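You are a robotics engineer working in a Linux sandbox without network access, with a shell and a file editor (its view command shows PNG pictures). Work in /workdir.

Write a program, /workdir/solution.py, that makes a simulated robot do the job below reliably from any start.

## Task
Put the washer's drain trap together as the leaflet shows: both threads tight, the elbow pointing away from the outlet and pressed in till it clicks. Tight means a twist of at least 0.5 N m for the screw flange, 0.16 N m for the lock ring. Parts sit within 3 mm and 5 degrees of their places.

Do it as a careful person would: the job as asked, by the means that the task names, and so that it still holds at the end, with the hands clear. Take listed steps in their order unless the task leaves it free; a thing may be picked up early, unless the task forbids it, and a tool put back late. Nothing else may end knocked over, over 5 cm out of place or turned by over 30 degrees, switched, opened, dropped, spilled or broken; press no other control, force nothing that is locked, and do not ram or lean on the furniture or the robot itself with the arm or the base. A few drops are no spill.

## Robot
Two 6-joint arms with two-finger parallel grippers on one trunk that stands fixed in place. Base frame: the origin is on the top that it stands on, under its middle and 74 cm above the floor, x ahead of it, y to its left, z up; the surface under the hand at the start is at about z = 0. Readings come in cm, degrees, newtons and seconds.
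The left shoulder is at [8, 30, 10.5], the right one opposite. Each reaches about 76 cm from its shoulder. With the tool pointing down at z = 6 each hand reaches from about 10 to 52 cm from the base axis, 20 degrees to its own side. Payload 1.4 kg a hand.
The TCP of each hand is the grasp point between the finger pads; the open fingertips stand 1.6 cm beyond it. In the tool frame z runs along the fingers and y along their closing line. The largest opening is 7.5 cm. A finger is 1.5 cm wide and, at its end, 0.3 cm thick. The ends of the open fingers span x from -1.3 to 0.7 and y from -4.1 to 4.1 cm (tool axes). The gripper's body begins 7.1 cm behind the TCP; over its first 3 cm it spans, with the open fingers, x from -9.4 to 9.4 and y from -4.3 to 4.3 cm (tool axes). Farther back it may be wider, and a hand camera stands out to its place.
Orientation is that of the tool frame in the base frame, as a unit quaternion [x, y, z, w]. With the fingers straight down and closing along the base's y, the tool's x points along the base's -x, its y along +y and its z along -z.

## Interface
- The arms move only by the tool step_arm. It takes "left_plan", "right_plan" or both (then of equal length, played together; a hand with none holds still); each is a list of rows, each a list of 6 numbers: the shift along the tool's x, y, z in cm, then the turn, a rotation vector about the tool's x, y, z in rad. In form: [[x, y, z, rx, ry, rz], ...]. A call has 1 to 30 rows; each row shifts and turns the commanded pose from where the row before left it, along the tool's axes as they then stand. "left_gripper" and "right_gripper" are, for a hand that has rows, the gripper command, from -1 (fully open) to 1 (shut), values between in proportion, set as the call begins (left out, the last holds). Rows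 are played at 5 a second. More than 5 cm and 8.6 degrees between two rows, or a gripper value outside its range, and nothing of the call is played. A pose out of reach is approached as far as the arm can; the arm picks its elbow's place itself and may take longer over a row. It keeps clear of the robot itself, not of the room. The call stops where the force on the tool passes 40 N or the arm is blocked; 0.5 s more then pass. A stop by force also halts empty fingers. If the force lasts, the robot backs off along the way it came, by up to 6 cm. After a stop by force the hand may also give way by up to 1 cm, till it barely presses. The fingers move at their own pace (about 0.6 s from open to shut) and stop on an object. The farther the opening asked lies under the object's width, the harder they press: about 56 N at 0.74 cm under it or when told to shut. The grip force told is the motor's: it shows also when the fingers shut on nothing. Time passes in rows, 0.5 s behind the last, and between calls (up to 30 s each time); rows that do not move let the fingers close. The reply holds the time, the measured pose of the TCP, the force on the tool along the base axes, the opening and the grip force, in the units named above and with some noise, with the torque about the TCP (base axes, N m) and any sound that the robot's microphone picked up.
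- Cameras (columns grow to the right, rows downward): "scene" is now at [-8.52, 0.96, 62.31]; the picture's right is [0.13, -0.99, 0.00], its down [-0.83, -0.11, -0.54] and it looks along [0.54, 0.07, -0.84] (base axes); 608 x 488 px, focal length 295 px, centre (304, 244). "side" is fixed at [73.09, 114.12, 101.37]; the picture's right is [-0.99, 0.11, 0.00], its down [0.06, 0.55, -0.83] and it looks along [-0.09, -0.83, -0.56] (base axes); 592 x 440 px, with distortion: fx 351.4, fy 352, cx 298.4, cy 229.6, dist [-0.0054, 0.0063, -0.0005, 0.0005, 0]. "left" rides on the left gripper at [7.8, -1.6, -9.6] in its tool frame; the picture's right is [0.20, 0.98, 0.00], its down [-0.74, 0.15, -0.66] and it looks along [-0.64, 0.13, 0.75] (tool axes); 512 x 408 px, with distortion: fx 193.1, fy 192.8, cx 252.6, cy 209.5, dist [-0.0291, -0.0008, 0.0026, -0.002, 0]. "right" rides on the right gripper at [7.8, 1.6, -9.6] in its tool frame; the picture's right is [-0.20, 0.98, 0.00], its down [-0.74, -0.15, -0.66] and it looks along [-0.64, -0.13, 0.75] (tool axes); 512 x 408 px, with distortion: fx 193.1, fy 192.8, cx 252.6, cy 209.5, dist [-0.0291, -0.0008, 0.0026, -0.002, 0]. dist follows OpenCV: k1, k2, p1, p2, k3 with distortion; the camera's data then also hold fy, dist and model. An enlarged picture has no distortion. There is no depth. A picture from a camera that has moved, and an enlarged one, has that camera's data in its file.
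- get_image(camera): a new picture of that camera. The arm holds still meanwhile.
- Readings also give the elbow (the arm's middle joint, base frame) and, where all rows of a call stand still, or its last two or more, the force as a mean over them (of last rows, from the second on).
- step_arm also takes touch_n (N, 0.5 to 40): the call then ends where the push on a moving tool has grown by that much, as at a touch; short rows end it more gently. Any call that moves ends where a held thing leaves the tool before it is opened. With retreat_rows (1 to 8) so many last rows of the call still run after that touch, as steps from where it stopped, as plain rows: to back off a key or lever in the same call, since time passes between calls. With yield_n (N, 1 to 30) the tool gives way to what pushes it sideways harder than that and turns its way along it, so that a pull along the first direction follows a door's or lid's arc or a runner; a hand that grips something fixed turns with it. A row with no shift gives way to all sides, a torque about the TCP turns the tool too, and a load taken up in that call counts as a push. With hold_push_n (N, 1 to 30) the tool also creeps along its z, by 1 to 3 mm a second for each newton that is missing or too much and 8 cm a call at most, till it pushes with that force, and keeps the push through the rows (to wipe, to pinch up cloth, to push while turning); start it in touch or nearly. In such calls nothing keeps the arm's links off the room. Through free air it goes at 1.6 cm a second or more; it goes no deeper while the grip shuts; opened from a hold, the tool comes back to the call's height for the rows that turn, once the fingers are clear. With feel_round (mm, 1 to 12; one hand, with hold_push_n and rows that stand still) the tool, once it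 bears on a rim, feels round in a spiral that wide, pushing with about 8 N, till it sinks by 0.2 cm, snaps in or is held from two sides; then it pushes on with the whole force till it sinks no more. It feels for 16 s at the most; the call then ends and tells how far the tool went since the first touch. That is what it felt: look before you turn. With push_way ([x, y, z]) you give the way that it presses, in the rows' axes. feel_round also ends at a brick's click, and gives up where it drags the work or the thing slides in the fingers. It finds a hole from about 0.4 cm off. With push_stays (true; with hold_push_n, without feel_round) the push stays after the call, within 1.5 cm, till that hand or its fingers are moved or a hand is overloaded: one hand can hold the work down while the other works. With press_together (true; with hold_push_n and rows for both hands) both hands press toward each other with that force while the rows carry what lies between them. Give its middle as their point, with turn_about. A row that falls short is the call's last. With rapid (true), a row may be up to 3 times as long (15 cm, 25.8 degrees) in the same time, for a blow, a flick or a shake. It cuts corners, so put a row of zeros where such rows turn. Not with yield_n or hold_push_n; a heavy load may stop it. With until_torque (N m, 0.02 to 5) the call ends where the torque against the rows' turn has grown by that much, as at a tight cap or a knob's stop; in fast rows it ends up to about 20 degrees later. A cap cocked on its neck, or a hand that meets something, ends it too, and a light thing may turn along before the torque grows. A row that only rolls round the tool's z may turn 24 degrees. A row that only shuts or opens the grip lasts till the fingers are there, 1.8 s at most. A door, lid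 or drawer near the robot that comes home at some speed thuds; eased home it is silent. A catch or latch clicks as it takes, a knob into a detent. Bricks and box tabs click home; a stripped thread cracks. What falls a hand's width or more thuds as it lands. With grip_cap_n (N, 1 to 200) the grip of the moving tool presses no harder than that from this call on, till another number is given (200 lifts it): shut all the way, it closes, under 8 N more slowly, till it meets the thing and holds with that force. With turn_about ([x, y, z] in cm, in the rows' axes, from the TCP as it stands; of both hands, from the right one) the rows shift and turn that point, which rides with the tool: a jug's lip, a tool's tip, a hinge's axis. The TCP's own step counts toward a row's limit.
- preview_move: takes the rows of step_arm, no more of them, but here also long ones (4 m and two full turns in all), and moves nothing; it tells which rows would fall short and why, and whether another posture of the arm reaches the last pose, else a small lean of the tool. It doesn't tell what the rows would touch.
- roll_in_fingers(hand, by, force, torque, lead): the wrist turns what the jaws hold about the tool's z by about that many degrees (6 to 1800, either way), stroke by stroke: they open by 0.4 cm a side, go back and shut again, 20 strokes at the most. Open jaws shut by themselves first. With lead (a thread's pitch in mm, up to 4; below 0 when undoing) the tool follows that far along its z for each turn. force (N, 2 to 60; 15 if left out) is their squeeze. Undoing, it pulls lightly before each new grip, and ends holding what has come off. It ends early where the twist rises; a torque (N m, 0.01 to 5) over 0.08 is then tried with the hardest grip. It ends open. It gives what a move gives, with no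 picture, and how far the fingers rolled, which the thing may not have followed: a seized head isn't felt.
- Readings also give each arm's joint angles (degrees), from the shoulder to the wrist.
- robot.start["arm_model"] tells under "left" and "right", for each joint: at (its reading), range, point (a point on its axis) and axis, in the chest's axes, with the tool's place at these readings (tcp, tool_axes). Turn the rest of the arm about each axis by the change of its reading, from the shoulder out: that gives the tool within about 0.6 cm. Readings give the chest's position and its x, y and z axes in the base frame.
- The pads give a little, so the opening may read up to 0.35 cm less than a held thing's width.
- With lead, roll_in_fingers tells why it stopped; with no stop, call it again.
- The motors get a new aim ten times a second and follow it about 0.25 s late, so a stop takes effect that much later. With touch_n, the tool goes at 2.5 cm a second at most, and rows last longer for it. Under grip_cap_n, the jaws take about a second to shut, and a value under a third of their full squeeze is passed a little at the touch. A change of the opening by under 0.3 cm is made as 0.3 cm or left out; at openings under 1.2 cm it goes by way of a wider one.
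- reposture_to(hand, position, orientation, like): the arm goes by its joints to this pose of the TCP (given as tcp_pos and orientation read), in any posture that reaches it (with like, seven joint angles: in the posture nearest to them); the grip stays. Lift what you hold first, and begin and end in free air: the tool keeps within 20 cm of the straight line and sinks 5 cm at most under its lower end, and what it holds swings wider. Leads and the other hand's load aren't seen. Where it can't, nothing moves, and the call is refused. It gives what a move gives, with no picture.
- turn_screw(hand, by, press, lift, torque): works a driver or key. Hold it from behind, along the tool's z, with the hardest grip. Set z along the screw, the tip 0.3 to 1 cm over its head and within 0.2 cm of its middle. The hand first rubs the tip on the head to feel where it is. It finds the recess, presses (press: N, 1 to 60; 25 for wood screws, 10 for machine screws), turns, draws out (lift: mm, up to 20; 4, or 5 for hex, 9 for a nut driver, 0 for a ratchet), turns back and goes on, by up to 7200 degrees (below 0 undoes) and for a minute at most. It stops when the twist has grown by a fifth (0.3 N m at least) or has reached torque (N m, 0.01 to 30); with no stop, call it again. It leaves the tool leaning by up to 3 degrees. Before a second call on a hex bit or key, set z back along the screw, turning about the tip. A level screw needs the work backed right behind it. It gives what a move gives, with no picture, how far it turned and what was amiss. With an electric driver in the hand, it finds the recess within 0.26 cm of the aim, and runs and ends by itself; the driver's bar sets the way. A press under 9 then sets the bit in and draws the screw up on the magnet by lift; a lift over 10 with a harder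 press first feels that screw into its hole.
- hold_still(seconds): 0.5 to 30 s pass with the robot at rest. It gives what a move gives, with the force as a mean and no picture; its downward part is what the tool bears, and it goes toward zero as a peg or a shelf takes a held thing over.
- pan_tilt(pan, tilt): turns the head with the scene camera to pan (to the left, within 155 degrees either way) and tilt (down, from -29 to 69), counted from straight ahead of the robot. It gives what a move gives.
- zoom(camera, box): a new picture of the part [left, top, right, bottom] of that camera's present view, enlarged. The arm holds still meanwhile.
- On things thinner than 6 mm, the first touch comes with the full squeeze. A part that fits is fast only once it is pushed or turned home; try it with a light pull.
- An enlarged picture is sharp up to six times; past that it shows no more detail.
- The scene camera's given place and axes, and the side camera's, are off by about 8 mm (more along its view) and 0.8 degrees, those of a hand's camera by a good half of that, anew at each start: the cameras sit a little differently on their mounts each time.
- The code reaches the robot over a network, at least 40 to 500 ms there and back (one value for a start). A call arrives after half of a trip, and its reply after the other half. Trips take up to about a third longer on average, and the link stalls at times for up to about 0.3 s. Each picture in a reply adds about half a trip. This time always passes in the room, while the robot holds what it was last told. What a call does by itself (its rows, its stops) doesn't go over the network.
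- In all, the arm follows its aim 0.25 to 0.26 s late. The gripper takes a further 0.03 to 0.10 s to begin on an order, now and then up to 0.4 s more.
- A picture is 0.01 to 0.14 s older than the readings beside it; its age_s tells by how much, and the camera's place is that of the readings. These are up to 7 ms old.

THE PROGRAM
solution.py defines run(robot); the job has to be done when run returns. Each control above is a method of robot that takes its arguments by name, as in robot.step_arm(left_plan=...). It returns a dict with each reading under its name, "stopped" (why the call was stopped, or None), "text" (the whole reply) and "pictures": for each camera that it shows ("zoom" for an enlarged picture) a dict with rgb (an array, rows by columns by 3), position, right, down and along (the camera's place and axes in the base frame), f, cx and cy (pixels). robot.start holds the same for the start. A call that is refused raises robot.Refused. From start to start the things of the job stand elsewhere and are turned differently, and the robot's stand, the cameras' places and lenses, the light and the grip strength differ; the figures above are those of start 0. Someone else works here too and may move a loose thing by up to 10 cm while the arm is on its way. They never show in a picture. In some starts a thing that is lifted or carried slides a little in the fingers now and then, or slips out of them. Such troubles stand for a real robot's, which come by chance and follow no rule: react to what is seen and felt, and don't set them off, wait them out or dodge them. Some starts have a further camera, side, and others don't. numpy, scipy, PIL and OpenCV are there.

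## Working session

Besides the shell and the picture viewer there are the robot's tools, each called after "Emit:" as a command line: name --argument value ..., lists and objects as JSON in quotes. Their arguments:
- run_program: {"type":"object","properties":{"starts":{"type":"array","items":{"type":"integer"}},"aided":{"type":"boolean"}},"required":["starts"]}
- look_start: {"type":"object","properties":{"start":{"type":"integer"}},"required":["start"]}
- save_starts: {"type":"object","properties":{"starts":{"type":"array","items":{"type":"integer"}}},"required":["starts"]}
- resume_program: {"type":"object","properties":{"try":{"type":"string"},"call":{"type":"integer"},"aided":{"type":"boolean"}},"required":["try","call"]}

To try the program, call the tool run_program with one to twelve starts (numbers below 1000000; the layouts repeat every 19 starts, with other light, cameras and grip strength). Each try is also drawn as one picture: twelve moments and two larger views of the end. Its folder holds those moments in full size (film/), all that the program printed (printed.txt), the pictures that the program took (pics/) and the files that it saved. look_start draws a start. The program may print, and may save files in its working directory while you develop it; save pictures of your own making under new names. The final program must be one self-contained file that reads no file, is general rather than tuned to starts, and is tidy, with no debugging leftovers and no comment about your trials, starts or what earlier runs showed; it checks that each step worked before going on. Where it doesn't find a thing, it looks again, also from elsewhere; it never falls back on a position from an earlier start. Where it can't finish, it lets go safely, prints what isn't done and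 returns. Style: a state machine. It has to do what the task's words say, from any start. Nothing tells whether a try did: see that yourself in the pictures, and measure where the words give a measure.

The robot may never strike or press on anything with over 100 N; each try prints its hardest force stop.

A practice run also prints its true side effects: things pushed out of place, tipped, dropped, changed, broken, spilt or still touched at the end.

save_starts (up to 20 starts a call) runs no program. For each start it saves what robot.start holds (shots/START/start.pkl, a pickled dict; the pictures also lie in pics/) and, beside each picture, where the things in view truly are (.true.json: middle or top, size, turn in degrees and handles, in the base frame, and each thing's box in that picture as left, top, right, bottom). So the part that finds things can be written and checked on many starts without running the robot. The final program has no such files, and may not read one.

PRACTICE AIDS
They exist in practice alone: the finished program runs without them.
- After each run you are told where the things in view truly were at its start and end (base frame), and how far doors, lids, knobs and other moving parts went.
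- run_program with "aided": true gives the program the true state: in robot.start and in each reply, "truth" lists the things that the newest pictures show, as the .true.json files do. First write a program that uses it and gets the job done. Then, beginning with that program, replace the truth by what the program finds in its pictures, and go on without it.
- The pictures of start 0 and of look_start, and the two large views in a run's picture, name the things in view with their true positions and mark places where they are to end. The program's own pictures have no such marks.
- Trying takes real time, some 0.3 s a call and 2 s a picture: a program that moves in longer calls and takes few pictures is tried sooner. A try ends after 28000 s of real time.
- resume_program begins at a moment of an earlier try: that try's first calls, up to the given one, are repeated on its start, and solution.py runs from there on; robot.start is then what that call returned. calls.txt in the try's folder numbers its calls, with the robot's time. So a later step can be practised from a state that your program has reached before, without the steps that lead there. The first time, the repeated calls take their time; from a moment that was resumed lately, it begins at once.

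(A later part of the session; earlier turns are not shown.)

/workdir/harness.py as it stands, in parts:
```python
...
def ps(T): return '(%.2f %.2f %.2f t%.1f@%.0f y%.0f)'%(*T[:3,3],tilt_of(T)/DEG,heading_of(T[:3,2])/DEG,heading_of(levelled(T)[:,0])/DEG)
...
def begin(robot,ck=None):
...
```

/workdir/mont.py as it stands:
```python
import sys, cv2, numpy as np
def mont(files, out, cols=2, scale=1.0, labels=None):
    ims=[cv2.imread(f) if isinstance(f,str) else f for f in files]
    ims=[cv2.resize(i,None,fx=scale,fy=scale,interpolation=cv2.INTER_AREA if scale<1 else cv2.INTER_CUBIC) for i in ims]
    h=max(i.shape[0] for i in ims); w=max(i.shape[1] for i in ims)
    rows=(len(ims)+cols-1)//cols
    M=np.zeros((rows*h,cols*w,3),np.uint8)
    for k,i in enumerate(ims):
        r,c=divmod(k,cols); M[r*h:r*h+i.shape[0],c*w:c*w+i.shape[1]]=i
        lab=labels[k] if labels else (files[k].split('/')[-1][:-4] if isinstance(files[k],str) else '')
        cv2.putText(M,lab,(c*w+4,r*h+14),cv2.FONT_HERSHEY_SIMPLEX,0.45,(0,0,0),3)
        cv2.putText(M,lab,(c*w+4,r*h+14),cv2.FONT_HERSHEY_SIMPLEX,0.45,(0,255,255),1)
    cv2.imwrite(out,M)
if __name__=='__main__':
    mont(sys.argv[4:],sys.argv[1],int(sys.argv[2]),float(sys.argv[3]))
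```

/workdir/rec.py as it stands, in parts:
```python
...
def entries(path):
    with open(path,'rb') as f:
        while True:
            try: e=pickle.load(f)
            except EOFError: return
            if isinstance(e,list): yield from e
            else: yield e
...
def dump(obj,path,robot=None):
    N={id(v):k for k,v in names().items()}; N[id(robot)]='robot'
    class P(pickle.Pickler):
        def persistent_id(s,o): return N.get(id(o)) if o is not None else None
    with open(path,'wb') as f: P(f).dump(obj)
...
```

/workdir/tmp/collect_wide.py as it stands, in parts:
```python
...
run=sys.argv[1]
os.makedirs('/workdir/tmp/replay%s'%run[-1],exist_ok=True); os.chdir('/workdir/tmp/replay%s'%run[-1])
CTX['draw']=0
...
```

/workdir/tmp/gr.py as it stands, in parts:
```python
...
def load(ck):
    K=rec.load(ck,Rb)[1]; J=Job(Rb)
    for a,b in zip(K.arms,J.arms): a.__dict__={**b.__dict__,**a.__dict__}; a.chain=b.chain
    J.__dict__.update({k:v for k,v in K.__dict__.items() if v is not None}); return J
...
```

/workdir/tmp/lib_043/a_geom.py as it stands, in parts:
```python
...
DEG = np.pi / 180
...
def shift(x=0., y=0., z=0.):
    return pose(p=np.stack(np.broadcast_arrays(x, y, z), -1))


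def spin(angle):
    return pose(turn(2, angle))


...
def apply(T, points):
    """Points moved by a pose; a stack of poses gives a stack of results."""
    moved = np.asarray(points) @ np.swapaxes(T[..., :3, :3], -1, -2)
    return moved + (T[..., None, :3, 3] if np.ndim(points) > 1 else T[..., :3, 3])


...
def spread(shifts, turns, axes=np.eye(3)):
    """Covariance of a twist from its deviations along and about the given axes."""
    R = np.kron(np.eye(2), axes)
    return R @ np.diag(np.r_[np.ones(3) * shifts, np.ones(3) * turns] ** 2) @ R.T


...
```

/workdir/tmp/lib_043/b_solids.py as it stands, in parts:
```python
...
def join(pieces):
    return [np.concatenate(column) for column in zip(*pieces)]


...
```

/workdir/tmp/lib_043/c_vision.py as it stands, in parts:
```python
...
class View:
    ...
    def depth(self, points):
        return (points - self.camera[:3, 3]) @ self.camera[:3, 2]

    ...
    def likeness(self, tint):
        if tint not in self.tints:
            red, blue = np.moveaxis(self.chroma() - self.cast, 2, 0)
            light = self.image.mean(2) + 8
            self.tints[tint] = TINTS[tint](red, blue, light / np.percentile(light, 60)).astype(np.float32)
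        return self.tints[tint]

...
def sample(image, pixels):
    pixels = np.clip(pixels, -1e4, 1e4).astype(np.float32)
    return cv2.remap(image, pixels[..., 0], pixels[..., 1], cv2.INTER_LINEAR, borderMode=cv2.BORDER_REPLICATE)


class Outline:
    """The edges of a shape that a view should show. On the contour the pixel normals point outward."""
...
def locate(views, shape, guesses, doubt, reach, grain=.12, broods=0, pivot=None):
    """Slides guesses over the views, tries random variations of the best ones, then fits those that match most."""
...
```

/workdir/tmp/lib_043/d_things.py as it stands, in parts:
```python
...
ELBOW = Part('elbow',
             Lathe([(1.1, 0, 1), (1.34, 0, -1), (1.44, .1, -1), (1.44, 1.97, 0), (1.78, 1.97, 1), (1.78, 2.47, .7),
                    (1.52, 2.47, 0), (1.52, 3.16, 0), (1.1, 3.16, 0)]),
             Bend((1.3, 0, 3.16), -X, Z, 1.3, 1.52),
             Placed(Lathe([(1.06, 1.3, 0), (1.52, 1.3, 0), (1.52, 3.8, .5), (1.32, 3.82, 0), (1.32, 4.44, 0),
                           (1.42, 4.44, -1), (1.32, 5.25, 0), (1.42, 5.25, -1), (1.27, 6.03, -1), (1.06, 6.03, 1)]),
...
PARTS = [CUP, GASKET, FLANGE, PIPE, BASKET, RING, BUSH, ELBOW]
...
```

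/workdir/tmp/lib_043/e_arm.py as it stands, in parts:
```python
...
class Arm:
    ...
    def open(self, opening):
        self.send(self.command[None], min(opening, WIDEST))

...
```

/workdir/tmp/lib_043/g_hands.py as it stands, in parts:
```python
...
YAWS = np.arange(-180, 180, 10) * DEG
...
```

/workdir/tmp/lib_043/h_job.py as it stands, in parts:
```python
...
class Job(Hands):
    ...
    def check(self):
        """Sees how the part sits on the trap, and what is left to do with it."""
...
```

```bash
cd /workdir && ls runs | tail -14; ls runs/043_start63; ls runs/043_start63/pics | sed -n '1,400p' | tr '\n' ' ' | cut -c1-1500; echo; cat runs/043_start63/printed.txt; cat harness.py
```

```text
042_start66
042_start70
043_start60
043_start61
043_start62
043_start63
043_start64
043_start65
043_start67
043_start68
043_start69
043_start71
043_start72
043_start73
calls.txt
film
film.png
pics
printed.txt
solution.py
000_left.json 000_left.png 000_right.json 000_right.png 000_scene.json 000_scene.png 000_side.json 000_side.png 004_zoom.json 004_zoom.png 007_zoom.json 007_zoom.png 009_zoom.json 009_zoom.png 011_zoom.json 011_zoom.png 015_zoom.json 015_zoom.png 016_zoom.json 016_zoom.png 019_zoom.json 019_zoom.png 021_zoom.json 021_zoom.png 024_zoom.json 024_zoom.png 026_zoom.json 026_zoom.png 029_zoom.json 029_zoom.png 031_zoom.json 031_zoom.png 034_zoom.json 034_zoom.png 038_zoom.json 038_zoom.png 041_zoom.json 041_zoom.png 044_zoom.json 044_zoom.png 046_zoom.json 046_zoom.png 049_zoom.json 049_zoom.png 051_zoom.json 051_zoom.png 054_zoom.json 054_zoom.png 056_zoom.json 056_zoom.png 060_zoom.json 060_zoom.png 063_zoom.json 063_zoom.png 065_zoom.json 065_zoom.png 070_zoom.json 070_zoom.png 072_zoom.json 072_zoom.png 075_zoom.json 075_zoom.png 077_zoom.json 077_zoom.png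 080_zoom.json 080_zoom.png 082_zoom.json 082_zoom.png 085_zoom.json 085_zoom.png 087_zoom.json 087_zoom.png 090_zoom.json 090_zoom.png 092_zoom.json 092_zoom.png 095_zoom.json 095_zoom.png 097_zoom.json 097_zoom.png 100_zoom.json 100_zoom.png 1010_zoom.json 1010_zoom.png 1011_zoom.json 1011_zoom.png 102_zoom.json 102_zoom.png 105_zoom.json 105_zoom.png 107_zoom.json 107_zoom.png 111_zoom.json 111_zoom.png 114_zoom.json 114_zoom.png 116_zoom.json 116_zoom.png 122_zoom.json 122_zoom.png 124_zoom.json 124_zoom.png 144_zoom.json 144_zoom.png 148_zoom.json 148_zoom.png 151_zoom.json 151_zoom.png 152_zoom.json 152_zoom.png 154_zoo

Setback: the left hand lost what it held.
Setback: the gasket is not seen on the trap.
Setback: the flange is not where it was.
Setback: the left hand lost what it held.
Setback: the bush is not in the fingers.
Setback: the bush sits badly in the fingers.
The drain trap is put together.
"dev harness: logs, checkpoints"
import os; os.environ['OMP_NUM_THREADS']='1'
import sys,pickle,time,json,traceback,re; sys.path[:0]=['/workdir/lib','/workdir']
import h_job,g_hands,f_scene,e_arm,c_vision
from h_job import *
import rec,dev
np.set_printoptions(suppress=True,linewidth=200,precision=2)
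OUT=[None]; CTX={}
def say(*a): print(*a,file=OUT[0] or sys.stdout,flush=True)
def ps(T): return '(%.2f %.2f %.2f t%.1f@%.0f y%.0f)'%(*T[:3,3],tilt_of(T)/DEG,heading_of(T[:3,2])/DEG,heading_of(levelled(T)[:,0])/DEG)
def calls(): 
    r=CTX.get('robot'); return CTX.get('base',0)+r.i if r else 0
def truth(part):
    r=CTX.get('robot'); t=getattr(r,'__dict__',{}).get('truth',{})
    if rec.TRUE[part.name] not in t or 'trap board' not in t: return ''
    B=np.array(t['trap board']['centre'])*[1,1,0]+[2,0,0]; x=t[rec.TRUE[part.name]]
    return 'TRUE %s t%s y%s'%(np.array(x['centre'])-B,x['tilt'],x['yaw'])
_send=Arm.send
def send(self,commands,opening=None,**o):
    r=_send(self,commands,opening,**o); R=self.reply; s=self.side
    CTX.setdefault('data',[]).append((s,self.q.copy(),self.pull.copy(),np.r_[R[s+'_wrist_force'],R[s+'_torque']],len(commands),self.chain))
    extra=[l for l in R['text'].split('\n') if not re.match(r'(t:|left_|right_|chest|head|left joints|right joints|truth|stops so far)',l)]
    if CTX.get('verbose',1): say('  #%d %s n%d %s%s tool%s w%.2f g%.0f F%s M%s %s'%(calls(),s[0],len(commands),'' if opening is None else 'open%.1f '%opening,o or '',ps(self.tool),self.width,R[s+'_grasp_force'],np.array(R[s+'_wrist_force']),np.array(R[s+'_torque']),' | '.join(extra)[:400]))
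    return r
Arm.send=send
_locate=c_vision.locate
def locate(views,shape,guesses,*a,**k):
    t=time.process_time(); f=_locate(views,shape,guesses,*a,**k); nm=getattr(shape,'name','station')
    say('  #%d fit %s v%d s%.2f e%.0f sh%.2f %s c%s from%s %s'%(calls(),nm,len(views),f.score,f.evidence,f.share,ps(f.pose),apply(f.pose,shape.centre) if nm!='station' else '',ps(guesses[0]),truth(shape) if nm!='station' else ''))
    if CTX.get('draw',1) and (nm!='station' or CTX.get('draw')==2):
        os.makedirs('dbg',exist_ok=True); CTX['n']=CTX.get('n',0)+1
        for j,v in enumerate(views): cv2.imwrite('dbg/%04d_%03d_%s_%d.jpg'%(calls(),CTX['n'],nm.replace(' ',''),j),dev.draw(v,[(shape,f.pose)]))
    return f
for m in (f_scene,g_hands,h_job): m.locate=locate
def _print(*a):
    say('PRINT',*a); __builtins__['print'](*a) if isinstance(__builtins__,dict) else __builtins__.print(*a)
    if sys.exc_info()[0]: say('   at',' < '.join('%s:%d'%(f.name,f.lineno) for f in traceback.extract_tb(sys.exc_info()[2])[:0:-1]))
h_job.print=_print
def begin(robot,ck=None):
    OUT[0]=open('out.txt','w'); robot=rec.Rec(robot); CTX.update(robot=robot,base=0)
    if ck is None: J=Job(robot); return J,J.start
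    keep=robot.start; robot.start=pickle.load(open('/workdir/shots/0/start.pkl','rb')); J=Job(robot); robot.start=keep
    x=rec.load(ck,robot); CTX['base'],K=x[:2]
    for a,b in zip(K.arms,J.arms): a.__dict__={**b.__dict__,**a.__dict__}
    if 'ready' not in K.__dict__: J.ready=True
    J.__dict__.update({k:v for k,v in K.__dict__.items() if v is not None})
    if len(x)==2: return J,J.pick
    robot.truth.update(x[3])
    if J.grasp is not None: J.grasp.grip=min((g for p in PARTS for g in p.grips),key=lambda g:abs(g.width-J.grasp.grip.width)+norm(g.centre-J.grasp.grip.centre)+abs(g.aside-J.grasp.grip.aside))
    return J,getattr(J,x[2])
def mark(J,state):
    r=CTX['robot']; name=J.part.name.replace(' ','') if len(J.built)<8 else 'end'
    say('== #%d %s %s cpu%.0f wall%.0f t%.0f'%(calls(),name,state.__name__,time.process_time(),time.time()-T0,max(a.reply['t'] for a in J.arms)))
    rec.dump((calls(),J,state.__name__,r.truth),'ck_%04d_%s_%s.pkl'%(calls(),name,state.__name__),r)
T0=time.time()
def drive(J,state,until=lambda J,s:False):
    try:
        while state:
            mark(J,state)
            if until(J,state) or time.time()-T0>4200: break
            state=J.step(state)
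    except Exception: say(traceback.format_exc()); print('CRASH')
    return state
def report(J):
    r=CTX['robot']; t=r.truth
    if 'trap board' not in t: return
    B=np.array(t['trap board']['centre'])*[1,1,0]+[2,0,0]
    say('REPORT','; '.join(p.name+(' --' if p not in J.poses else ' %.2f t%d/%d'%(norm(apply(J.poses[p],p.centre)+B-t[rec.TRUE[p.name]]['centre']),tilt_of(J.poses[p])/DEG,t[rec.TRUE[p.name]]['tilt'])) for p in PARTS),'cpu%.0f'%time.process_time())
def end(): CTX['robot'].save(); pickle.dump(CTX.get('data'),open('data.pkl','wb'))
_wf=Arm.would_follow
def wf(self,way):
    r=_wf(self,way); say('  #%d preview %s q%s %s'%(calls(),self.side,(way[-1]/DEG).round(),r)); return r
Arm.would_follow=wf
def number():
    return int(re.search(r'start(\d+)',os.getcwd())[1])
```

```bash
cd /workdir && cat lib/b_solids.py | sed -n 1,192p
```

```text
from a_geom import *


# ------------------------------------------------------------------------------------------------------------ solids
# Each solid gives edges(eye): points, tangents, normals and weights of the lines that show in a picture;
# hits(eye, points): the share of the way to each point at which a ray meets it; gap(points): signed distances;
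# and skin: points on its surface.

class Lathe:
    """A turned body. Profile rows are (r, z, mark); a corner with a negative mark shows only as a contour."""

    def __init__(self, profile):
        profile = np.array(profile, float)
        self.a, self.b, self.mark = profile[:, :2], np.roll(profile[:, :2], -1, 0), profile[:, 2]
        self.normal = unit(self.b - self.a)[:, ::-1] * [1, -1]
        self.length = norm(self.b - self.a)
        section = [a + t * (b - a) for a, b, n in zip(self.a, self.b, self.length)
                   for t in np.arange(0, 1, 1 / np.ceil(n / 1.2))]
        self.skin = self.revolve(np.array(section), 20)

    @staticmethod
    def revolve(section, count):
        return (turn(2, midpoints(count) * 2 * np.pi)[:, :, ::2] @ section.T).transpose(2, 0, 1).reshape(-1, 3)

    def circles(self, eye):
        count, marked = 56, self.mark != 0
        after, before = self.normal[marked], np.roll(self.normal, 1, 0)[marked]
        points = self.revolve(self.a[marked], count)
        faces = [((eye - points) * self.revolve(n, count)).sum(1) > 0 for n in (after, before)]
        mark = np.repeat(self.mark[marked], count)
        weights = np.where(faces[0] != faces[1], np.abs(mark), np.maximum(mark, 0) * faces[0])
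        return (points, unit(np.cross(Z, points)), self.revolve(unit(after + before), count),
                weights * 2 * np.pi * norm(points[:, :2]) / count)

    def flanks(self, eye, side):
        count, outer = 7, self.normal[:, 0] > .3
        at = (self.a[outer, None] + midpoints(count)[:, None] * (self.b - self.a)[outer, None]).reshape(-1, 2)
        n = np.repeat(self.normal[outer], count, 0)
        cos = (at[:, 0] - n[:, 1] * (eye[2] - at[:, 1]) / n[:, 0]) / max(norm(eye[:2]), 1e-6)
        out = turn(2, heading_of(eye) + side * np.arccos(np.clip(cos, -1, 1)))[:, :, 0]
        return (at[:, :1] * out + at[:, 1:] * Z, n[:, :1] * Z - n[:, 1:] * out, n[:, :1] * out + n[:, 1:] * Z,
                np.repeat(self.length[outer] / count, count) * (np.abs(cos) < 1))

    def edges(self, eye):
        return join([self.circles(eye), self.flanks(eye, 1), self.flanks(eye, -1)])

    def hits(self, eye, points):
        ray = points - eye
        (r0, z0), (dr, dz) = self.a.T, (self.b - self.a).T
        dz = np.where(np.abs(dz) < 1e-3, 1e-3, dz)
        radius, growth = r0 + dr / dz * (eye[2] - z0), ray[:, 2:] * dr / dz
        a = (ray[:, :2] ** 2).sum(1)[:, None] - growth ** 2 + 1e-12
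        b = (ray[:, :2] @ eye[:2])[:, None] - radius * growth
        square = b * b - a * (eye[:2] @ eye[:2] - radius ** 2)
        t = (-b + np.array([-1, 1])[:, None, None] * np.sqrt(np.abs(square))) / a
        along = (eye[2] + t * ray[:, 2:] - z0) / dz
        return np.where((square > 0) & (along >= 0) & (along <= 1) & (t > 0), t, np.inf).min((0, 2))

    def gap(self, points):
        p, side = np.c_[norm(points[:, :2]), points[:, 2]][:, None] - self.a, self.b - self.a
        t = np.clip((p * side).sum(2) / self.length ** 2, 0, 1)
        crossed = ((p[..., 1] > 0) != (p[..., 1] > side[:, 1])) & ((p * self.normal).sum(2) * side[:, 1] < 0)
        return norm(p - t[..., None] * side).min(1) * np.where(crossed.sum(1) % 2, -1, 1)


class Hull:
    """A convex body; lines are pairs of corners whose edge shows."""

    def __init__(self, corners, lines=(), mark=1.):
        self.skin = np.array(corners, float)
        self.planes = np.unique(ConvexHull(self.skin).equations.round(6), axis=0)
        points, tangents, weights = [np.zeros((0, 3))], [np.zeros((0, 3))], [[]]
        for a, b in (self.skin[list(line)] for line in lines):
            count = int(np.clip(norm(b - a) * 2, 10, 40))
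            points.append(a + midpoints(count)[:, None] * (b - a))
            tangents.append(np.tile(unit(b - a), (count, 1)))
            weights.append(np.full(count, mark * norm(b - a) / count))
        points = np.concatenate(points)
        normals = unit((self.heights(points) > -.02) @ self.planes[:, :3])
        self.lines = points, np.concatenate(tangents), normals, np.concatenate(weights)

    def heights(self, points):
        return points @ self.planes[:, :3].T + self.planes[:, 3]

    def edges(self, eye):
        return self.lines

    def hits(self, eye, points):
        rate = (points - eye) @ self.planes[:, :3].T + 1e-12
        t = -self.heights(eye) / rate
        near, far = np.where(rate < 0, t, -np.inf).max(1), np.where(rate > 0, t, np.inf).min(1)
        return np.where((near < far) & (near > 0), near, np.inf)

    def gap(self, points):
        return self.heights(points).max(1)


def block(xs, ys, zs, mark=0.):
    """A box whose top edges show."""
    corners = [(x, y, z) for z in zs for y in ys for x in xs]
    return Hull(corners, [(4, 5), (5, 7), (7, 6), (6, 4)] if mark else (), mark)


class Bend:
    """A quarter turn of round tube about a centre, from direction u to direction v."""

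    def __init__(self, centre, u, v, radius, tube):
        angle = midpoints(12)[:, None] * np.pi / 2
        self.out, self.tangent = np.cos(angle) * u + np.sin(angle) * v, np.cos(angle) * v - np.sin(angle) * u
        self.spine, self.radius, self.tube = centre + radius * self.out, radius, tube
        across = np.cross(u, v)
        self.skin = np.concatenate([self.spine + tube * (np.cos(a) * self.out + np.sin(a) * across)
                                    for a in np.arange(-2, 3) * np.pi / 4])

    def edges(self, eye):
        sight = eye - self.spine
        sight -= self.tangent * (sight * self.tangent).sum(1)[:, None]
        cos, sight = np.minimum(self.tube / norm(sight), 1)[:, None], unit(sight)
        lines = []
        for side in (1, -1):
            n = cos * sight + side * np.sqrt(1 - cos ** 2) * np.cross(self.tangent, sight)
            length = np.maximum(self.radius + self.tube * (n * self.out).sum(1), 0) * np.pi / 2 / len(n)
            lines.append((self.spine + self.tube * n, self.tangent, n, length))
        return join(lines)

    def hits(self, eye, points):
        centres, ray = self.spine - eye, points - eye
        a, b = (ray * ray).sum(1)[:, None], ray @ centres.T
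        square = b * b - a * ((centres ** 2).sum(1) - self.tube ** 2)
        return np.where((square > 0) & (b > 0), (b - np.sqrt(np.abs(square))) / a, np.inf).min(1)

    def gap(self, points):
        return norm(points[:, None] - self.spine).min(1) - self.tube


class Placed:
    """A solid or a shape at a pose."""

    def __init__(self, shape, place):
        self.shape, self.place, self.back, self.skin = shape, place, inv(place), apply(place, shape.skin)

    def edges(self, eye):
        points, tangents, normals, weights = self.shape.edges(apply(self.back, eye))
        R = self.place[:3, :3]
        return apply(self.place, points), tangents @ R.T, normals @ R.T, weights

    def hits(self, eye, points):
        return self.shape.hits(apply(self.back, eye), apply(self.back, points))

    def gap(self, points):
        return self.shape.gap(apply(self.back, points))


def join(pieces):
    return [np.concatenate(column) for column in zip(*pieces)]


def bounding_ball(points):
    centre = (points.min(0) + points.max(0)) / 2
    return centre, norm(points - centre).max() * 1.02


class Shape:
    """Solids that move as one. The tint names its colour; of a plain shape only the contour shows."""

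    def __init__(self, *solids, tint=None, plain=False):
        self.solids, self.tint, self.plain = solids, tint, plain
        self.balls = [bounding_ball(solid.skin) for solid in solids]
        self.skin = np.concatenate([solid.skin for solid in solids])
        self.centre, self.radius = bounding_ball(self.skin)

    def edges(self, eye):
        return join([solid.edges(eye) for solid in self.solids])

    def hits(self, eye, points):
        rays, first = unit(points - eye), np.full(len(points), np.inf)
        for solid, (centre, radius) in zip(self.solids, self.balls):
            near = (rays @ (centre - eye)) ** 2 > norm(centre - eye) ** 2 - radius ** 2
            if near.any():
                first[near] = np.minimum(first[near], solid.hits(eye, points[near]))
        return first

    def gap(self, points, within=7.):
        """Distances to the shape; those above `within` are only lower bounds."""
        least = np.full(len(points), np.inf)
        for solid, (centre, radius) in zip(self.solids, self.balls):
            gap = norm(points - centre) - radius
            near = gap < np.minimum(least, within)
            if near.any():
                gap[near] = solid.gap(points[near])
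            least = np.minimum(least, gap)
        return least
```

```bash
cd /workdir && ls runs/043_start63/pics/*.png | sed 's/.*\///' | sort -n | awk -F_ '$1>=185 && $1<=300{printf "%s ",$1}'; echo; python mont.py tmp/m.png 3 0.8 runs/043_start63/pics/{205,212,214,266}_zoom.png; cat droptest.py; cat dev_solution.py
```

```text
192 202 203 205 209 212 214 217 219 221 225 227 229 231 235 237 240 242 244 248 250 252 254 258 264 266 268 270 274 276 278 281 283 290 291 292 293 
import sys; sys.path.insert(0,'/workdir')
from harness import *
import harness
def run(robot):
    J,s=begin(robot); rng=np.random.default_rng(number())
    s=drive(J,s,lambda J,s:s==J.pick)
    order=[0,3,1,6,5,4,7,2,0,3]; r=number()%4; order=order[:2]+list(np.roll(order[2:8],r))+order[8:]
    for k in order:
        if time.time()-harness.T0>3000: break
        J.built=PARTS[:k]; J.begin_part(); part=PARTS[k]; J.faults=[]
        for p in J.built: J.poses.setdefault(p,shift(-60,0,0))
        done=lambda J,s: s in (J.give_up,J.align) or len(J.built)!=k
        s=drive(J,J.pick,lambda J,s:s==J.carry or done(J,s))
        if s!=J.carry: say('DROP',part.name,'not picked'); continue
        arm=J.arm; yaw=J.yaw_for(J.grasp,part,arm.hold); J.yaw=yaw or 0.
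        try:
            way=None if yaw is None else J.route(arm,arm.joints_for(J.tool_for(part.entry+2)))
            w=arm.width+1.3; f=rng.uniform(-.1,.4)
            if way is None or f<0: arm.open(w)
            else:
                path=np.concatenate([np.linspace(a,b,int(norm(arm.tool_at(a)[:3,3]-arm.tool_at(b)[:3,3])/1.5+np.abs(a-b).max()/.12)+2)[1:] for a,b in zip([arm.q,*way],way)])
                n=int(f*len(path))
                if n: arm.follow(path[:n])
                arm.follow(path[n:n+4],opening=min(w,7.5))
        except Trouble as e: say('DROP trouble',e)
        z=(arm.tool@arm.hold)[2,3]; J.last,arm.load=arm.tool[:3,3],None; c0=calls(); J.setbacks=1
        say('DROP start',part.name,'z%.1f'%z,J.last)
        s=drive(J,J.recover,lambda J,s:s in (J.pick,J.check) or done(J,s)); t=truth(part)
        s=drive(J,s,done)
        say('DROP result',part.name,'z%.1f'%z,t,'->',s and s.__name__,'setbacks',J.setbacks,'calls',calls()-c0)
        J.built=PARTS[:k]; J.placed=False
        if J.arm.load:
            J.setbacks=10; drive(J,J.set_down,lambda J,s:s in (J.pick,J.check,J.give_up,J.align))
        if J.arm.load: J.release(J.arm,J.arm.tool@J.arm.hold)
    end()
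import sys; sys.path.insert(0,'/workdir')
from harness import *
def run(robot):
    J,s=begin(robot)
    drive(J,s)
    report(J)
    end()
```

View /workdir/tmp/m.png

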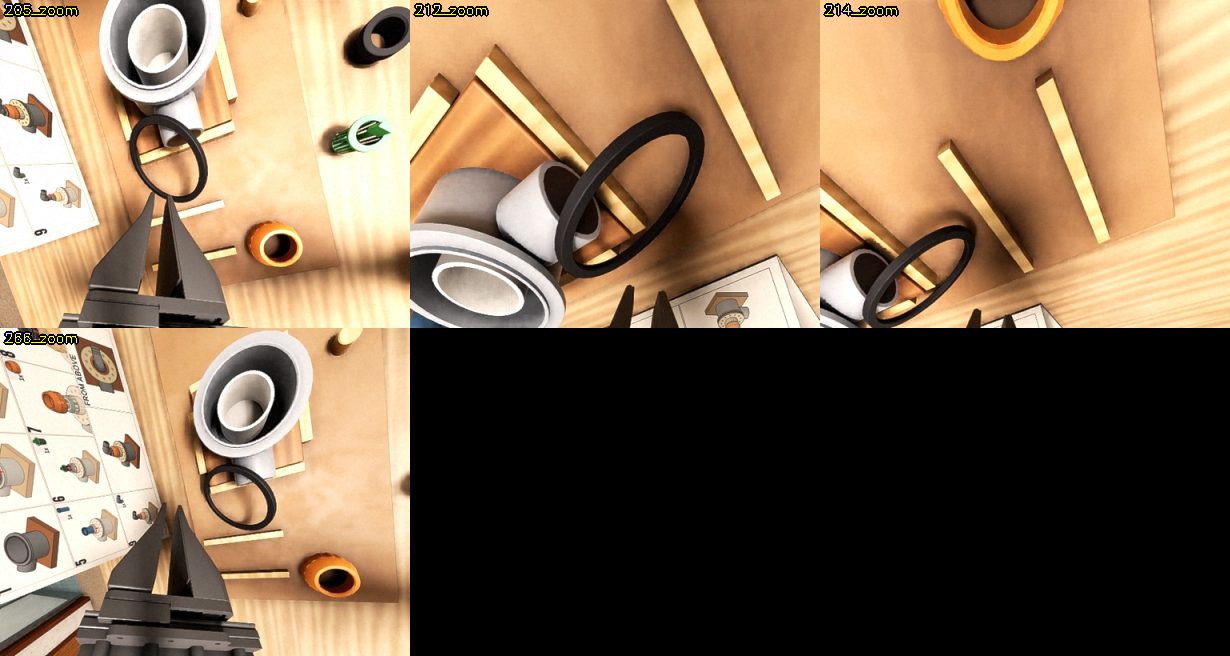

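```bash
cd /workdir && cat tmp/collect.py; echo ------; cat tmp/cs.py; echo ------; cat rec.py; echo -----; cat tmp/gr.py; du -sh runs; df -h . | tail -1; ls runs/040_start*/ | head -30; ls -d runs/040*
```

```text
"collect.py RUN CK : replays a run with the present code and stores every part fit (views, guesses, truth)"
import sys,os; sys.path[:0]=['/workdir/lib','/workdir']
import harness
from harness import *
run,ck=sys.argv[1],(sys.argv[2] if len(sys.argv)>2 else None)
os.makedirs('/workdir/tmp/replay',exist_ok=True); os.chdir('/workdir/tmp/replay')
CTX['draw']=0; cases=[]
def locate(views,shape,guesses,*a,**k):
    f=harness.locate(views,shape,guesses,*a,**k)
    if hasattr(shape,'name'):
        t=CTX['robot'].truth; vs=[]
        for v in views:
            w=copy.copy(v); w.image=v.image.astype(np.float16); w.tints={}; w.maps={}; vs.append(w)
        cases.append(dict(call=calls(),views=vs,name=shape.name,guesses=guesses,args=a,fit=f.pose,score=f.score,truth=t.get(rec.TRUE[shape.name]),pot=t.get('trap pot'),board=t.get('trap board')))
    return f
import copy
for m in (f_scene,g_hands,h_job): m.locate=locate
J,s=begin(rec.Replay('/workdir/runs/%s/log.pkl'%run),ck and '/workdir/runs/'+ck)
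drive(J,s)
rec.dump(cases,'/workdir/tmp/cases_%s.pkl'%run); print(len(cases))
------
import sys; sys.path[:0]=['/workdir/lib','/workdir']
import os; os.environ['OMP_NUM_THREADS']='1'
from h_job import *
import rec,dev,collections
BY={p.name:p for p in PARTS}
def cases(run):
    C=rec.load('/workdir/tmp/cases_%s.pkl'%run)
    for c in C:
        c['run']=run; c['part']=BY[c['name']]
        c['true']=np.array(c['truth']['centre'])-(np.array(c['board']['centre'])*[1,1,0]+[2,0,0]) if c['truth'] and c['board'] else None
    return C
def views(c):
    import copy
    out=[]
    for v in c['views']:
        w=copy.copy(v); w.image=v.image.astype(np.float32); w.tints={}; w.maps={}; out.append(w)
    return out
def resid(v,part,T,reach=6):
    o=Outline(v,part,T)
    if len(o.points)<12: return None
    off,st=o.peaks(v,part.tint,reach)
    w=st*np.exp(-.5*(off/4)**2); k=w.argmax(1); i=np.arange(len(k))
    return o,off[i,k]*v.depth(apply(T,o.points))/v.f,st[i,k]
------
"dev: records calls; replays them offline"
import pickle,copy
class Rec:
    def __init__(s,robot):
        s.r=robot; s.start=robot.start; s.Refused=robot.Refused; s.i=0; s.f=open('log.pkl','wb'); s.truth={}; s.put(('start',{},robot.start))
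    def put(s,e):
        pickle.dump(e,s.f); s.f.flush()
        if isinstance(e[2],dict):
            for t in e[2].get('truth') or []: s.truth[t['name']]=t
    def __getattr__(s,n):
        f=getattr(s.r,n)
        def g(**k):
            try: r=f(**k)
            except s.Refused as x: s.put((n,k,str(x))); s.i+=1; raise
            s.i+=1; s.put((n,k,r)); return r
        return g
    def save(s): s.f.close()
def entries(path):
    with open(path,'rb') as f:
        while True:
            try: e=pickle.load(f)
            except EOFError: return
            if isinstance(e,list): yield from e
            else: yield e
class Replay:
    class Refused(Exception): pass
    def __init__(s,path,skip=0):
        s.log=entries(path); s.start=next(s.log)[2]; s.i=0
        for _ in range(skip): s.start=next(s.log)[2]
    def __getattr__(s,n):
        def g(**k):
            s.i+=1; e=next(s.log); assert e[0]==n,(s.i,e[0],n)
            if isinstance(e[2],str): raise s.Refused(e[2])
            return e[2]
        return g
def names():
    import d_things,f_scene
    return {k:v for m in (d_things,f_scene) for k,v in vars(m).items() if isinstance(v,d_things.Shape)}
def dump(obj,path,robot=None):
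    N={id(v):k for k,v in names().items()}; N[id(robot)]='robot'
    class P(pickle.Pickler):
        def persistent_id(s,o): return N.get(id(o)) if o is not None else None
    with open(path,'wb') as f: P(f).dump(obj)
def load(path,robot=None):
    N=names(); N['robot']=robot
    class U(pickle.Unpickler):
        def persistent_load(s,k): return N[k]
    return U(open(path,'rb')).load()
TRUE={'cup':'water seal cup','gasket':'flange gasket','flange':'screw flange','pipe':'odour pipe','basket':'lint basket','lock ring':'lock ring','bush':'rubber bush','elbow':'hose elbow'}
-----
import sys,glob,time; sys.path[:0]=['/workdir/lib','/workdir']
import pickle,rec
from h_job import *
from itertools import islice
np.set_printoptions(suppress=True,linewidth=200,precision=1)
class Rb:
    start=pickle.load(open('/workdir/shots/1/start.pkl','rb')); Refused=KeyError
def load(ck):
    K=rec.load(ck,Rb)[1]; J=Job(Rb)
    for a,b in zip(K.arms,J.arms): a.__dict__={**b.__dict__,**a.__dict__}; a.chain=b.chain
    J.__dict__.update({k:v for k,v in K.__dict__.items() if v is not None}); return J
def body(J,arm,q,w):
    c,r=arm.balls(q,w); g=[(sh.gap(apply(inv(T),c[:-12]),50)-r[:-12]).min() for sh,T in J.things()[:3]]
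    for a in J.arms:
        oc,orr=a.balls(q if a is arm else np.array([20 * np.sign(a.chain.base[1]), -35, 82, 88, 0, 0]) * DEG)
        g.append((norm(c[:-12,None]-oc[-5:])-r[:-12,None]-orr[-5:]).min())
    return np.array(g)
def show(J,part,n=4):
    T=J.poses[part]; t=time.process_time()
    print(part.name,'at',apply(inv(J.arms[0].stand),apply(T,part.centre)),'tilt %.0f'%(tilt_of(T)/DEG))
    for g in islice(J.grasps(part,T),n):
        tool=T@g.tool; q=g.arm.joints_for(tool)
        print('   ',g.arm.side,'grip',part.grips.index(g.grip),'lean %.0f'%(180-tilt_of(tool)/DEG),'room %.2f'%J.room_for(g,part,T),'direct' if J.yaw_for(g,part,inv(g.tool)) is not None else 'DETOUR',q/DEG,'m%.0f'%(g.arm.chain.margin(q)/DEG),body(J,g.arm,q,g.opening),'cpu%.1f'%(time.process_time()-t))
if __name__=='__main__':
  for s,name in ((22,'basket'),(28,'basket'),(31,'lockring'),(32,'elbow'),(34,'lockring'),(27,'flange'),(33,'basket')):
    J=load(sorted(glob.glob('runs/037_start%d/ck_*_%s_pick.pkl'%(s,name)))[0]); print('==',s); show(J,J.part)
19G	runs
/dev/vda        252G   23G   59G  28% /
runs/040_start22/:
calls.txt
ck_0000_cup_start.pkl
ck_0010_cup_get_bearings.pkl
ck_0043_cup_take_stock.pkl
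ck_0080_cup_pick.pkl
ck_0101_cup_carry.pkl
ck_0108_cup_align.pkl
ck_0111_cup_insert.pkl
ck_0123_cup_let_go.pkl
ck_0125_cup_withdraw.pkl
ck_0126_cup_check.pkl
ck_0128_cup_next_part.pkl
ck_0128_gasket_pick.pkl
ck_0148_gasket_carry.pkl
ck_0154_gasket_align.pkl
ck_0166_gasket_insert.pkl
ck_0169_gasket_let_go.pkl
ck_0171_gasket_withdraw.pkl
ck_0172_gasket_check.pkl
ck_0174_flange_pick.pkl
ck_0174_gasket_next_part.pkl
ck_0196_flange_carry.pkl
ck_0202_flange_align.pkl
ck_0213_flange_insert.pkl
ck_0223_flange_let_go.pkl
ck_0225_flange_withdraw.pkl
ck_0226_flange_check.pkl
ck_0228_flange_reach_round.pkl
ck_0235_flange_screw.pkl
runs/040_start22
runs/040_start23
runs/040_start24
runs/040_start27
runs/040_start29
runs/040_start30
runs/040_start31
runs/040_start32
runs/040_start34
runs/040_start35
runs/040_start36
runs/040_start47
```

```bash
cd /workdir && cat > tmp/neg.py <<'E'
"collects views at each check; fits the part (positive) and the next one (negative)"
import sys,os,glob,copy; sys.path[:0]=['/workdir/lib','/workdir']
import harness
from harness import *
os.makedirs('/workdir/tmp/replay%s'%sys.argv[1],exist_ok=True); os.chdir('/workdir/tmp/replay%s'%sys.argv[1])
CTX['draw']=0; CTX['verbose']=0
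for m in (f_scene,g_hands,h_job): m.locate=c_vision.locate
class Got(Exception): pass
class Fake:
    class Refused(Exception): pass
    start=pickle.load(open('/workdir/shots/0/start.pkl','rb'))
    def __init__(s,E): s.E=E
    def __getattr__(s,n):
        def g(**k):
            e=s.E.pop(0); assert e[0]==n,(e[0],n); return e[2]
        return g
cases=[]
for d in sys.argv[2:]:
    d='/workdir/runs/'+d
    cks={int(os.path.basename(c)[3:7]):c for c in glob.glob(d+'/ck_*_check.pkl')}
    E={n:[] for n in cks}
    for i,e in enumerate(rec.entries(d+'/log.pkl')):
        for n in cks:
            if n<i<=n+6: E[n].append(e)
    for n in sorted(cks):
        J,s=begin(Fake(E[n]),cks[n])
        def grab(views,part,guesses,*a): raise Got(views,part,guesses)
        J.see_part=grab
        try: J.check()
        except Got as g:
            views,part,guesses=g.args
            for v in views: v.image=v.image.astype(np.float16); v.tints={}; v.maps={}
            cases.append(dict(run=d[-11:],call=n,views=views,part=part,guesses=guesses))
        except Exception as x: print(d,n,repr(x))
    print(d,len(cases),flush=True)
rec.dump(cases,'/workdir/tmp/checks_%s.pkl'%sys.argv[1])
E
(python tmp/neg.py A 040_start{22,23,24,27,29,30} > tmp/nA.txt 2>&1 &) ; python tmp/neg.py B 040_start{31,32,34,35,36,47} > tmp/nB.txt 2>&1; sleep 20; cat tmp/nA.txt tmp/nB.txt | cut -c1-200
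```

```text
Traceback (most recent call last):
  File "/workdir/tmp/neg.py", line 26, in <module>
    J,s=begin(Fake(E[n]),cks[n])
        ~~~~~^^^^^^^^^^^^^^^^^^^
  File "/workdir/harness.py", line 43, in begin
    x=rec.load(ck,robot); CTX['base'],K=x[:2]
  File "/workdir/rec.py", line 48, in load
    return U(open(path,'rb')).load()
           ~~~~~~~~~~~~~~~~~~~~~~~^^
AttributeError: Can't get attribute 'Refused' on <module '__main__' from '/workdir/tmp/neg.py'>
Traceback (most recent call last):
  File "/workdir/tmp/neg.py", line 26, in <module>
    J,s=begin(Fake(E[n]),cks[n])
        ~~~~~^^^^^^^^^^^^^^^^^^^
  File "/workdir/harness.py", line 43, in begin
    x=rec.load(ck,robot); CTX['base'],K=x[:2]
  File "/workdir/rec.py", line 48, in load
    return U(open(path,'rb')).load()
           ~~~~~~~~~~~~~~~~~~~~~~~^^
AttributeError: Can't get attribute 'Refused' on <module '__main__' from '/workdir/tmp/neg.py'>
```

```bash
cd /workdir && sed -i 's/^class Got(Exception): pass/class Got(Exception): pass\nRefused=KeyError/' tmp/neg.py
(python tmp/neg.py A 040_start{22,23,24,27,29,30} > tmp/nA.txt 2>&1 &) ; python tmp/neg.py B 040_start{31,32,34,35,36,47} > tmp/nB.txt 2>&1; sleep 20; cat tmp/nA.txt tmp/nB.txt | cut -c1-200; ls -la tmp/checks*
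```

```text
/workdir/runs/040_start22 11
/workdir/runs/040_start23 23
/workdir/runs/040_start24 35
/workdir/runs/040_start27 48
/workdir/runs/040_start29 60
/workdir/runs/040_start30 71
/workdir/runs/040_start31 946 Trouble('the right arm was stopped')
/workdir/runs/040_start31 15
/workdir/runs/040_start32 29
/workdir/runs/040_start34 42
/workdir/runs/040_start35 54
/workdir/runs/040_start36 67
/workdir/runs/040_start47 67
-rw-r--r-- 1 agent agent 185384355 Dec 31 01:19 tmp/checks_A.pkl
-rw-r--r-- 1 agent agent 172330978 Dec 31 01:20 tmp/checks_B.pkl
```

```bash
cd /workdir && cat > tmp/neg2.py <<'E'
import sys,os; sys.path[:0]=['/workdir/lib','/workdir']
os.environ['OMP_NUM_THREADS']='1'
from h_job import *
import rec,pickle
def colour(views,part,T):
    out=[]
    for v in views:
        o=Outline(v,part,T)
        if o.contour.sum()<6: continue
        like=v.likeness(part.tint)
        k=.15*v.f/v.depth(apply(T,part.centre))
        out.append((sample(like,(o.pixels-max(k,3)*o.normals)[None,o.contour]).mean(),o.contour.sum()))
    return np.average([a for a,b in out],weights=[b for a,b in out]) if out else -1
def see(views,part,guesses,doubt,reach,broods):
    found = locate(views, part, guesses, doubt, reach, .07, broods)
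    if found.score < part.match + .05:
        wider = locate(views, part, guesses, 8 * doubt, reach + .7, .07, broods + 3)
        found = wider if wider.score > found.score + .04 and wider.evidence > found.evidence else found
    return found
C=rec.load('/workdir/tmp/checks_%s.pkl'%sys.argv[1]); R=[]
for i,c in enumerate(C):
    views=c['views']; part=c['part']
    for v in views: v.image=v.image.astype(np.float32)
    f=see(views,part,c['guesses'],spread(.2, np.array([2, 2, 4]) * DEG), 1., 2)
    R.append(('pos',part.name,c['run'],c['call'],f.score,f.share,colour(views,part,f.pose),f.pose))
    if part is not ELBOW and (i+1==len(C) or C[i+1]['part'] is not part):
        nxt=PARTS[PARTS.index(part)+1]
        g=[shift(z=z) @ spin(yaw) for z in (nxt.entry, nxt.release, nxt.seat) for yaw in (YAWS[::3] if nxt is ELBOW else [0.])]
        f=see(views,nxt,g,spread(.6, 10 * DEG), 2.5, 5)
        R.append(('neg',nxt.name,c['run'],c['call'],f.score,f.share,colour(views,nxt,f.pose),f.pose))
    c['views']=None
pickle.dump(R,open('/workdir/tmp/neg_%s.pkl'%sys.argv[1],'wb'))
E
time ( (python tmp/neg2.py A > tmp/nA.txt 2>&1 &) ; python tmp/neg2.py B > tmp/nB.txt 2>&1; sleep 30); cat tmp/nA.txt tmp/nB.txt | cut -c1-200
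cat > tmp/neg3.py <<'E'
import pickle,numpy as np
np.set_printoptions(suppress=True,linewidth=220,precision=2)
R=sum((pickle.load(open('/workdir/tmp/neg_%s.pkl'%k,'rb')) for k in 'AB'),[])
for n in ['cup','gasket','flange','pipe','basket','lock ring','bush','elbow']:
    for kind in ('pos','neg'):
        r=[x for x in R if x[0]==kind and x[1]==n]
        if r:
            r.sort(key=lambda x:x[6] if kind=='pos' else -x[6]); r=r[:14]
            print(n,kind,' '.join('%.2f/%.2f'%(x[4],x[6]) for x in r))
E
python tmp/neg3.py
```

```text
real	3m43.581s
user	3m7.221s
sys	0m1.576s
Traceback (most recent call last):
  File "/workdir/tmp/neg3.py", line 3, in <module>
    R=sum((pickle.load(open('/workdir/tmp/neg_%s.pkl'%k,'rb')) for k in 'AB'),[])
  File "/workdir/tmp/neg3.py", line 3, in <genexpr>
    R=sum((pickle.load(open('/workdir/tmp/neg_%s.pkl'%k,'rb')) for k in 'AB'),[])
                       ~~~~^^^^^^^^^^^^^^^^^^^^^^^^^^^^^^^^^^
FileNotFoundError: [Errno 2] No such file or directory: '/workdir/tmp/neg_A.pkl'
```

```bash
cd /workdir && sleep 20; python tmp/neg3.py
```

```text
cup pos 0.47/0.44 0.51/0.46 0.59/0.57 0.55/0.57 0.56/0.58 0.61/0.62 0.61/0.65 0.61/0.67 0.66/0.80 0.62/0.82 0.63/0.83
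gasket pos 0.52/0.62 0.56/0.69 0.68/0.70 0.44/0.71 0.60/0.74 0.65/0.75 0.47/0.75 0.52/0.77 0.57/0.77 0.61/0.77 0.60/0.78 0.72/0.79 0.75/0.80 0.68/0.81
gasket neg 0.27/0.26 0.38/0.23 0.31/0.18 0.28/0.18 0.34/0.17 0.30/0.17 0.34/0.16 0.17/0.14 0.21/0.13 0.26/0.10 0.29/0.09
flange pos 0.41/0.39 0.42/0.40 0.39/0.42 0.40/0.43 0.45/0.44 0.38/0.44 0.39/0.45 0.48/0.46 0.46/0.47 0.42/0.50 0.49/0.54 0.41/0.55 0.47/0.56 0.47/0.56
flange neg 0.30/0.57 0.21/0.53 0.32/0.51 0.26/0.51 0.18/0.43 0.27/0.40 0.28/0.40 0.27/0.28 0.17/0.25 0.24/0.21 0.21/0.13
pipe pos 0.52/0.43 0.52/0.48 0.51/0.49 0.58/0.52 0.55/0.55 0.58/0.55 0.59/0.56 0.57/0.62 0.62/0.64 0.56/0.67 0.64/0.74
pipe neg 0.18/0.00 0.21/0.00 0.09/0.00 0.10/0.00 0.20/0.00 0.26/0.00 0.22/0.00 0.23/0.00 0.21/0.00 0.27/0.00 0.22/0.00
basket pos 0.77/0.94 0.63/0.97 0.82/0.97 0.78/0.98 0.88/0.99 0.87/0.99 0.77/0.99 0.90/0.99 0.81/1.00 0.81/1.00 0.87/1.00
basket neg 0.23/0.22 0.20/0.01 0.20/0.01 0.13/0.00 0.21/0.00 0.16/0.00 0.10/0.00 0.17/0.00 0.20/-1.00 0.19/-1.00 0.16/-1.00
lock ring pos 0.14/0.24 0.43/0.35 0.43/0.39 0.45/0.39 0.53/0.52 0.46/0.55 0.50/0.57 0.47/0.58 0.47/0.59 0.57/0.59 0.47/0.59 0.56/0.60 0.43/0.60 0.45/0.62
lock ring neg 0.17/0.02 0.11/0.01 0.16/0.01 0.14/0.01 0.19/0.00 0.21/0.00 0.18/0.00 0.18/0.00 0.20/0.00 0.19/0.00 0.15/0.00
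bush pos 0.53/0.77 0.55/0.78 0.59/0.79 0.58/0.82 0.64/0.84 0.57/0.84 0.60/0.85 0.65/0.86 0.55/0.88 0.63/0.88 0.72/0.94
bush neg 0.23/0.62 0.13/0.06 0.20/0.04 0.19/0.03 0.23/0.01 0.15/0.00 0.19/0.00 0.24/0.00 0.31/0.00 0.30/-1.00 0.27/-1.00
elbow pos 0.36/0.18 0.32/0.25 0.39/0.30 0.42/0.39 0.45/0.41 0.38/0.42 0.42/0.42 0.45/0.44 0.41/0.44 0.27/0.47 0.42/0.47 0.47/0.47 0.46/0.48 0.50/0.48
elbow neg 0.20/0.55 0.13/0.44 0.20/0.30 0.16/0.27 0.17/0.16 0.23/0.15 0.12/0.14 0.15/0.12 0.09/0.12 0.10/0.11 0.13/0.10
```

```bash
cd /workdir && cat > tmp/neg4.py <<'E'
import sys; sys.path[:0]=['/workdir/lib','/workdir']
from harness import *
R=sum((pickle.load(open('/workdir/tmp/neg_%s.pkl'%k,'rb')) for k in 'AB'),[])
for x in R:
    if x[0]=='neg' and x[4]>.24 or x[0]=='pos' and x[4]<.39: print(x[:4],'s%.2f sh%.2f c%.2f'%x[4:7],ps(x[7]))
E
python tmp/neg4.py; cat dev.py | head -30
```

```text
('neg', 'gasket', '040_start22', 126) s0.26 sh0.63 c0.10 (0.04 -0.13 9.37 t2.3@-54 y5)
('neg', 'flange', '040_start22', 172) s0.27 sh0.55 c0.40 (0.22 0.38 6.68 t20.5@47 y0)
('pos', 'flange', '040_start22', 298) s0.39 sh1.00 c0.59 (-0.01 -0.06 9.01 t1.6@22 y1)
('neg', 'gasket', '040_start23', 138) s0.27 sh0.68 c0.26 (-0.14 -0.16 9.45 t1.4@-51 y3)
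('neg', 'gasket', '040_start24', 137) s0.28 sh0.57 c0.18 (-0.04 0.07 9.48 t2.4@-41 y4)
('neg', 'flange', '040_start24', 184) s0.30 sh0.63 c0.57 (0.03 0.18 6.64 t17.4@64 y-0)
('neg', 'pipe', '040_start24', 289) s0.26 sh0.39 c0.00 (-0.17 0.16 4.47 t2.5@-57 y0)
('pos', 'elbow', '040_start24', 672) s0.38 sh0.86 c0.42 (-0.09 0.06 15.38 t0.9@-43 y-162)
('neg', 'gasket', '040_start27', 135) s0.38 sh0.59 c0.23 (-0.07 -0.06 9.29 t0.8@-74 y-3)
('neg', 'flange', '040_start29', 173) s0.26 sh0.73 c0.51 (-0.49 -0.27 7.12 t22.8@69 y0)
('pos', 'flange', '040_start29', 217) s0.38 sh1.00 c0.44 (0.00 -0.00 9.58 t0.1@129 y50)
('neg', 'bush', '040_start29', 529) s0.30 sh0.31 c-1.00 (0.07 0.23 13.97 t4.6@-64 y-0)
('neg', 'gasket', '040_start30', 126) s0.34 sh0.60 c0.17 (-0.08 -0.07 9.31 t0.7@-94 y3)
('neg', 'flange', '040_start30', 161) s0.32 sh0.68 c0.51 (0.43 0.46 6.70 t21.2@90 y-1)
('pos', 'flange', '040_start30', 257) s0.39 sh1.00 c0.42 (-0.05 0.01 9.22 t0.3@-34 y0)
('pos', 'elbow', '040_start30', 592) s0.32 sh0.81 c0.25 (0.01 0.07 15.31 t0.4@74 y164)
('pos', 'lock ring', '040_start31', 531) s0.14 sh1.00 c0.24 (0.32 0.09 13.89 t3.2@5 y171)
('neg', 'gasket', '040_start32', 147) s0.30 sh0.62 c0.17 (0.03 -0.13 9.37 t2.1@-62 y5)
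('neg', 'flange', '040_start32', 230) s0.27 sh0.56 c0.28 (0.05 -0.66 4.93 t13.6@110 y0)
('pos', 'elbow', '040_start32', 756) s0.27 sh0.83 c0.47 (-0.30 -0.22 15.50 t4.4@-28 y164)
('neg', 'gasket', '040_start34', 109) s0.31 sh0.66 c0.18 (-0.08 -0.06 9.32 t0.8@-72 y-2)
('neg', 'pipe', '040_start34', 261) s0.27 sh0.41 c0.00 (-0.24 0.15 13.97 t3.5@-50 y-0)
('pos', 'elbow', '040_start34', 709) s0.36 sh0.83 c0.18 (-0.03 -0.02 15.37 t0.9@126 y10)
('neg', 'gasket', '040_start35', 117) s0.34 sh0.65 c0.16 (-0.06 -0.05 9.31 t0.8@-80 y2)
('neg', 'flange', '040_start35', 158) s0.28 sh0.55 c0.40 (0.34 -0.38 6.99 t22.7@58 y0)
('neg', 'bush', '040_start35', 505) s0.27 sh0.29 c-1.00 (0.06 0.21 13.98 t0.8@-35 y-0)
('neg', 'gasket', '040_start36', 136) s0.29 sh0.65 c0.09 (-0.06 -0.05 9.31 t0.8@-84 y-2)
('neg', 'bush', '040_start36', 499) s0.31 sh0.40 c0.00 (-0.27 0.04 14.10 t2.6@-16 y0)
import sys,pickle; sys.path[:0]=['/workdir/lib','/workdir']
from d_things import *
from mont import mont
np.set_printoptions(suppress=True,linewidth=170,precision=2)
def draw(view, items, scale=1, gamma=.8):
    im=cv2.cvtColor(np.clip(view.image,0,255).astype(np.uint8),cv2.COLOR_RGB2BGR); im=(255*(im/255.)**gamma).astype(np.uint8); im=cv2.resize(im,None,fx=scale,fy=scale,interpolation=cv2.INTER_CUBIC)
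    for k,(sh,T) in enumerate(items):
        for u in Outline(view,sh,T).pixels: cv2.circle(im,tuple((((u+.5)*scale-.5)*16).round().astype(int)),12,[(255,0,255),(0,255,255),(255,255,0)][k%3],-1,cv2.LINE_AA,4)
    return im
def tpose(t,shape):
    "upright truth -> pose"
    return shift(*(np.array(t['centre'])-shape.centre))
```

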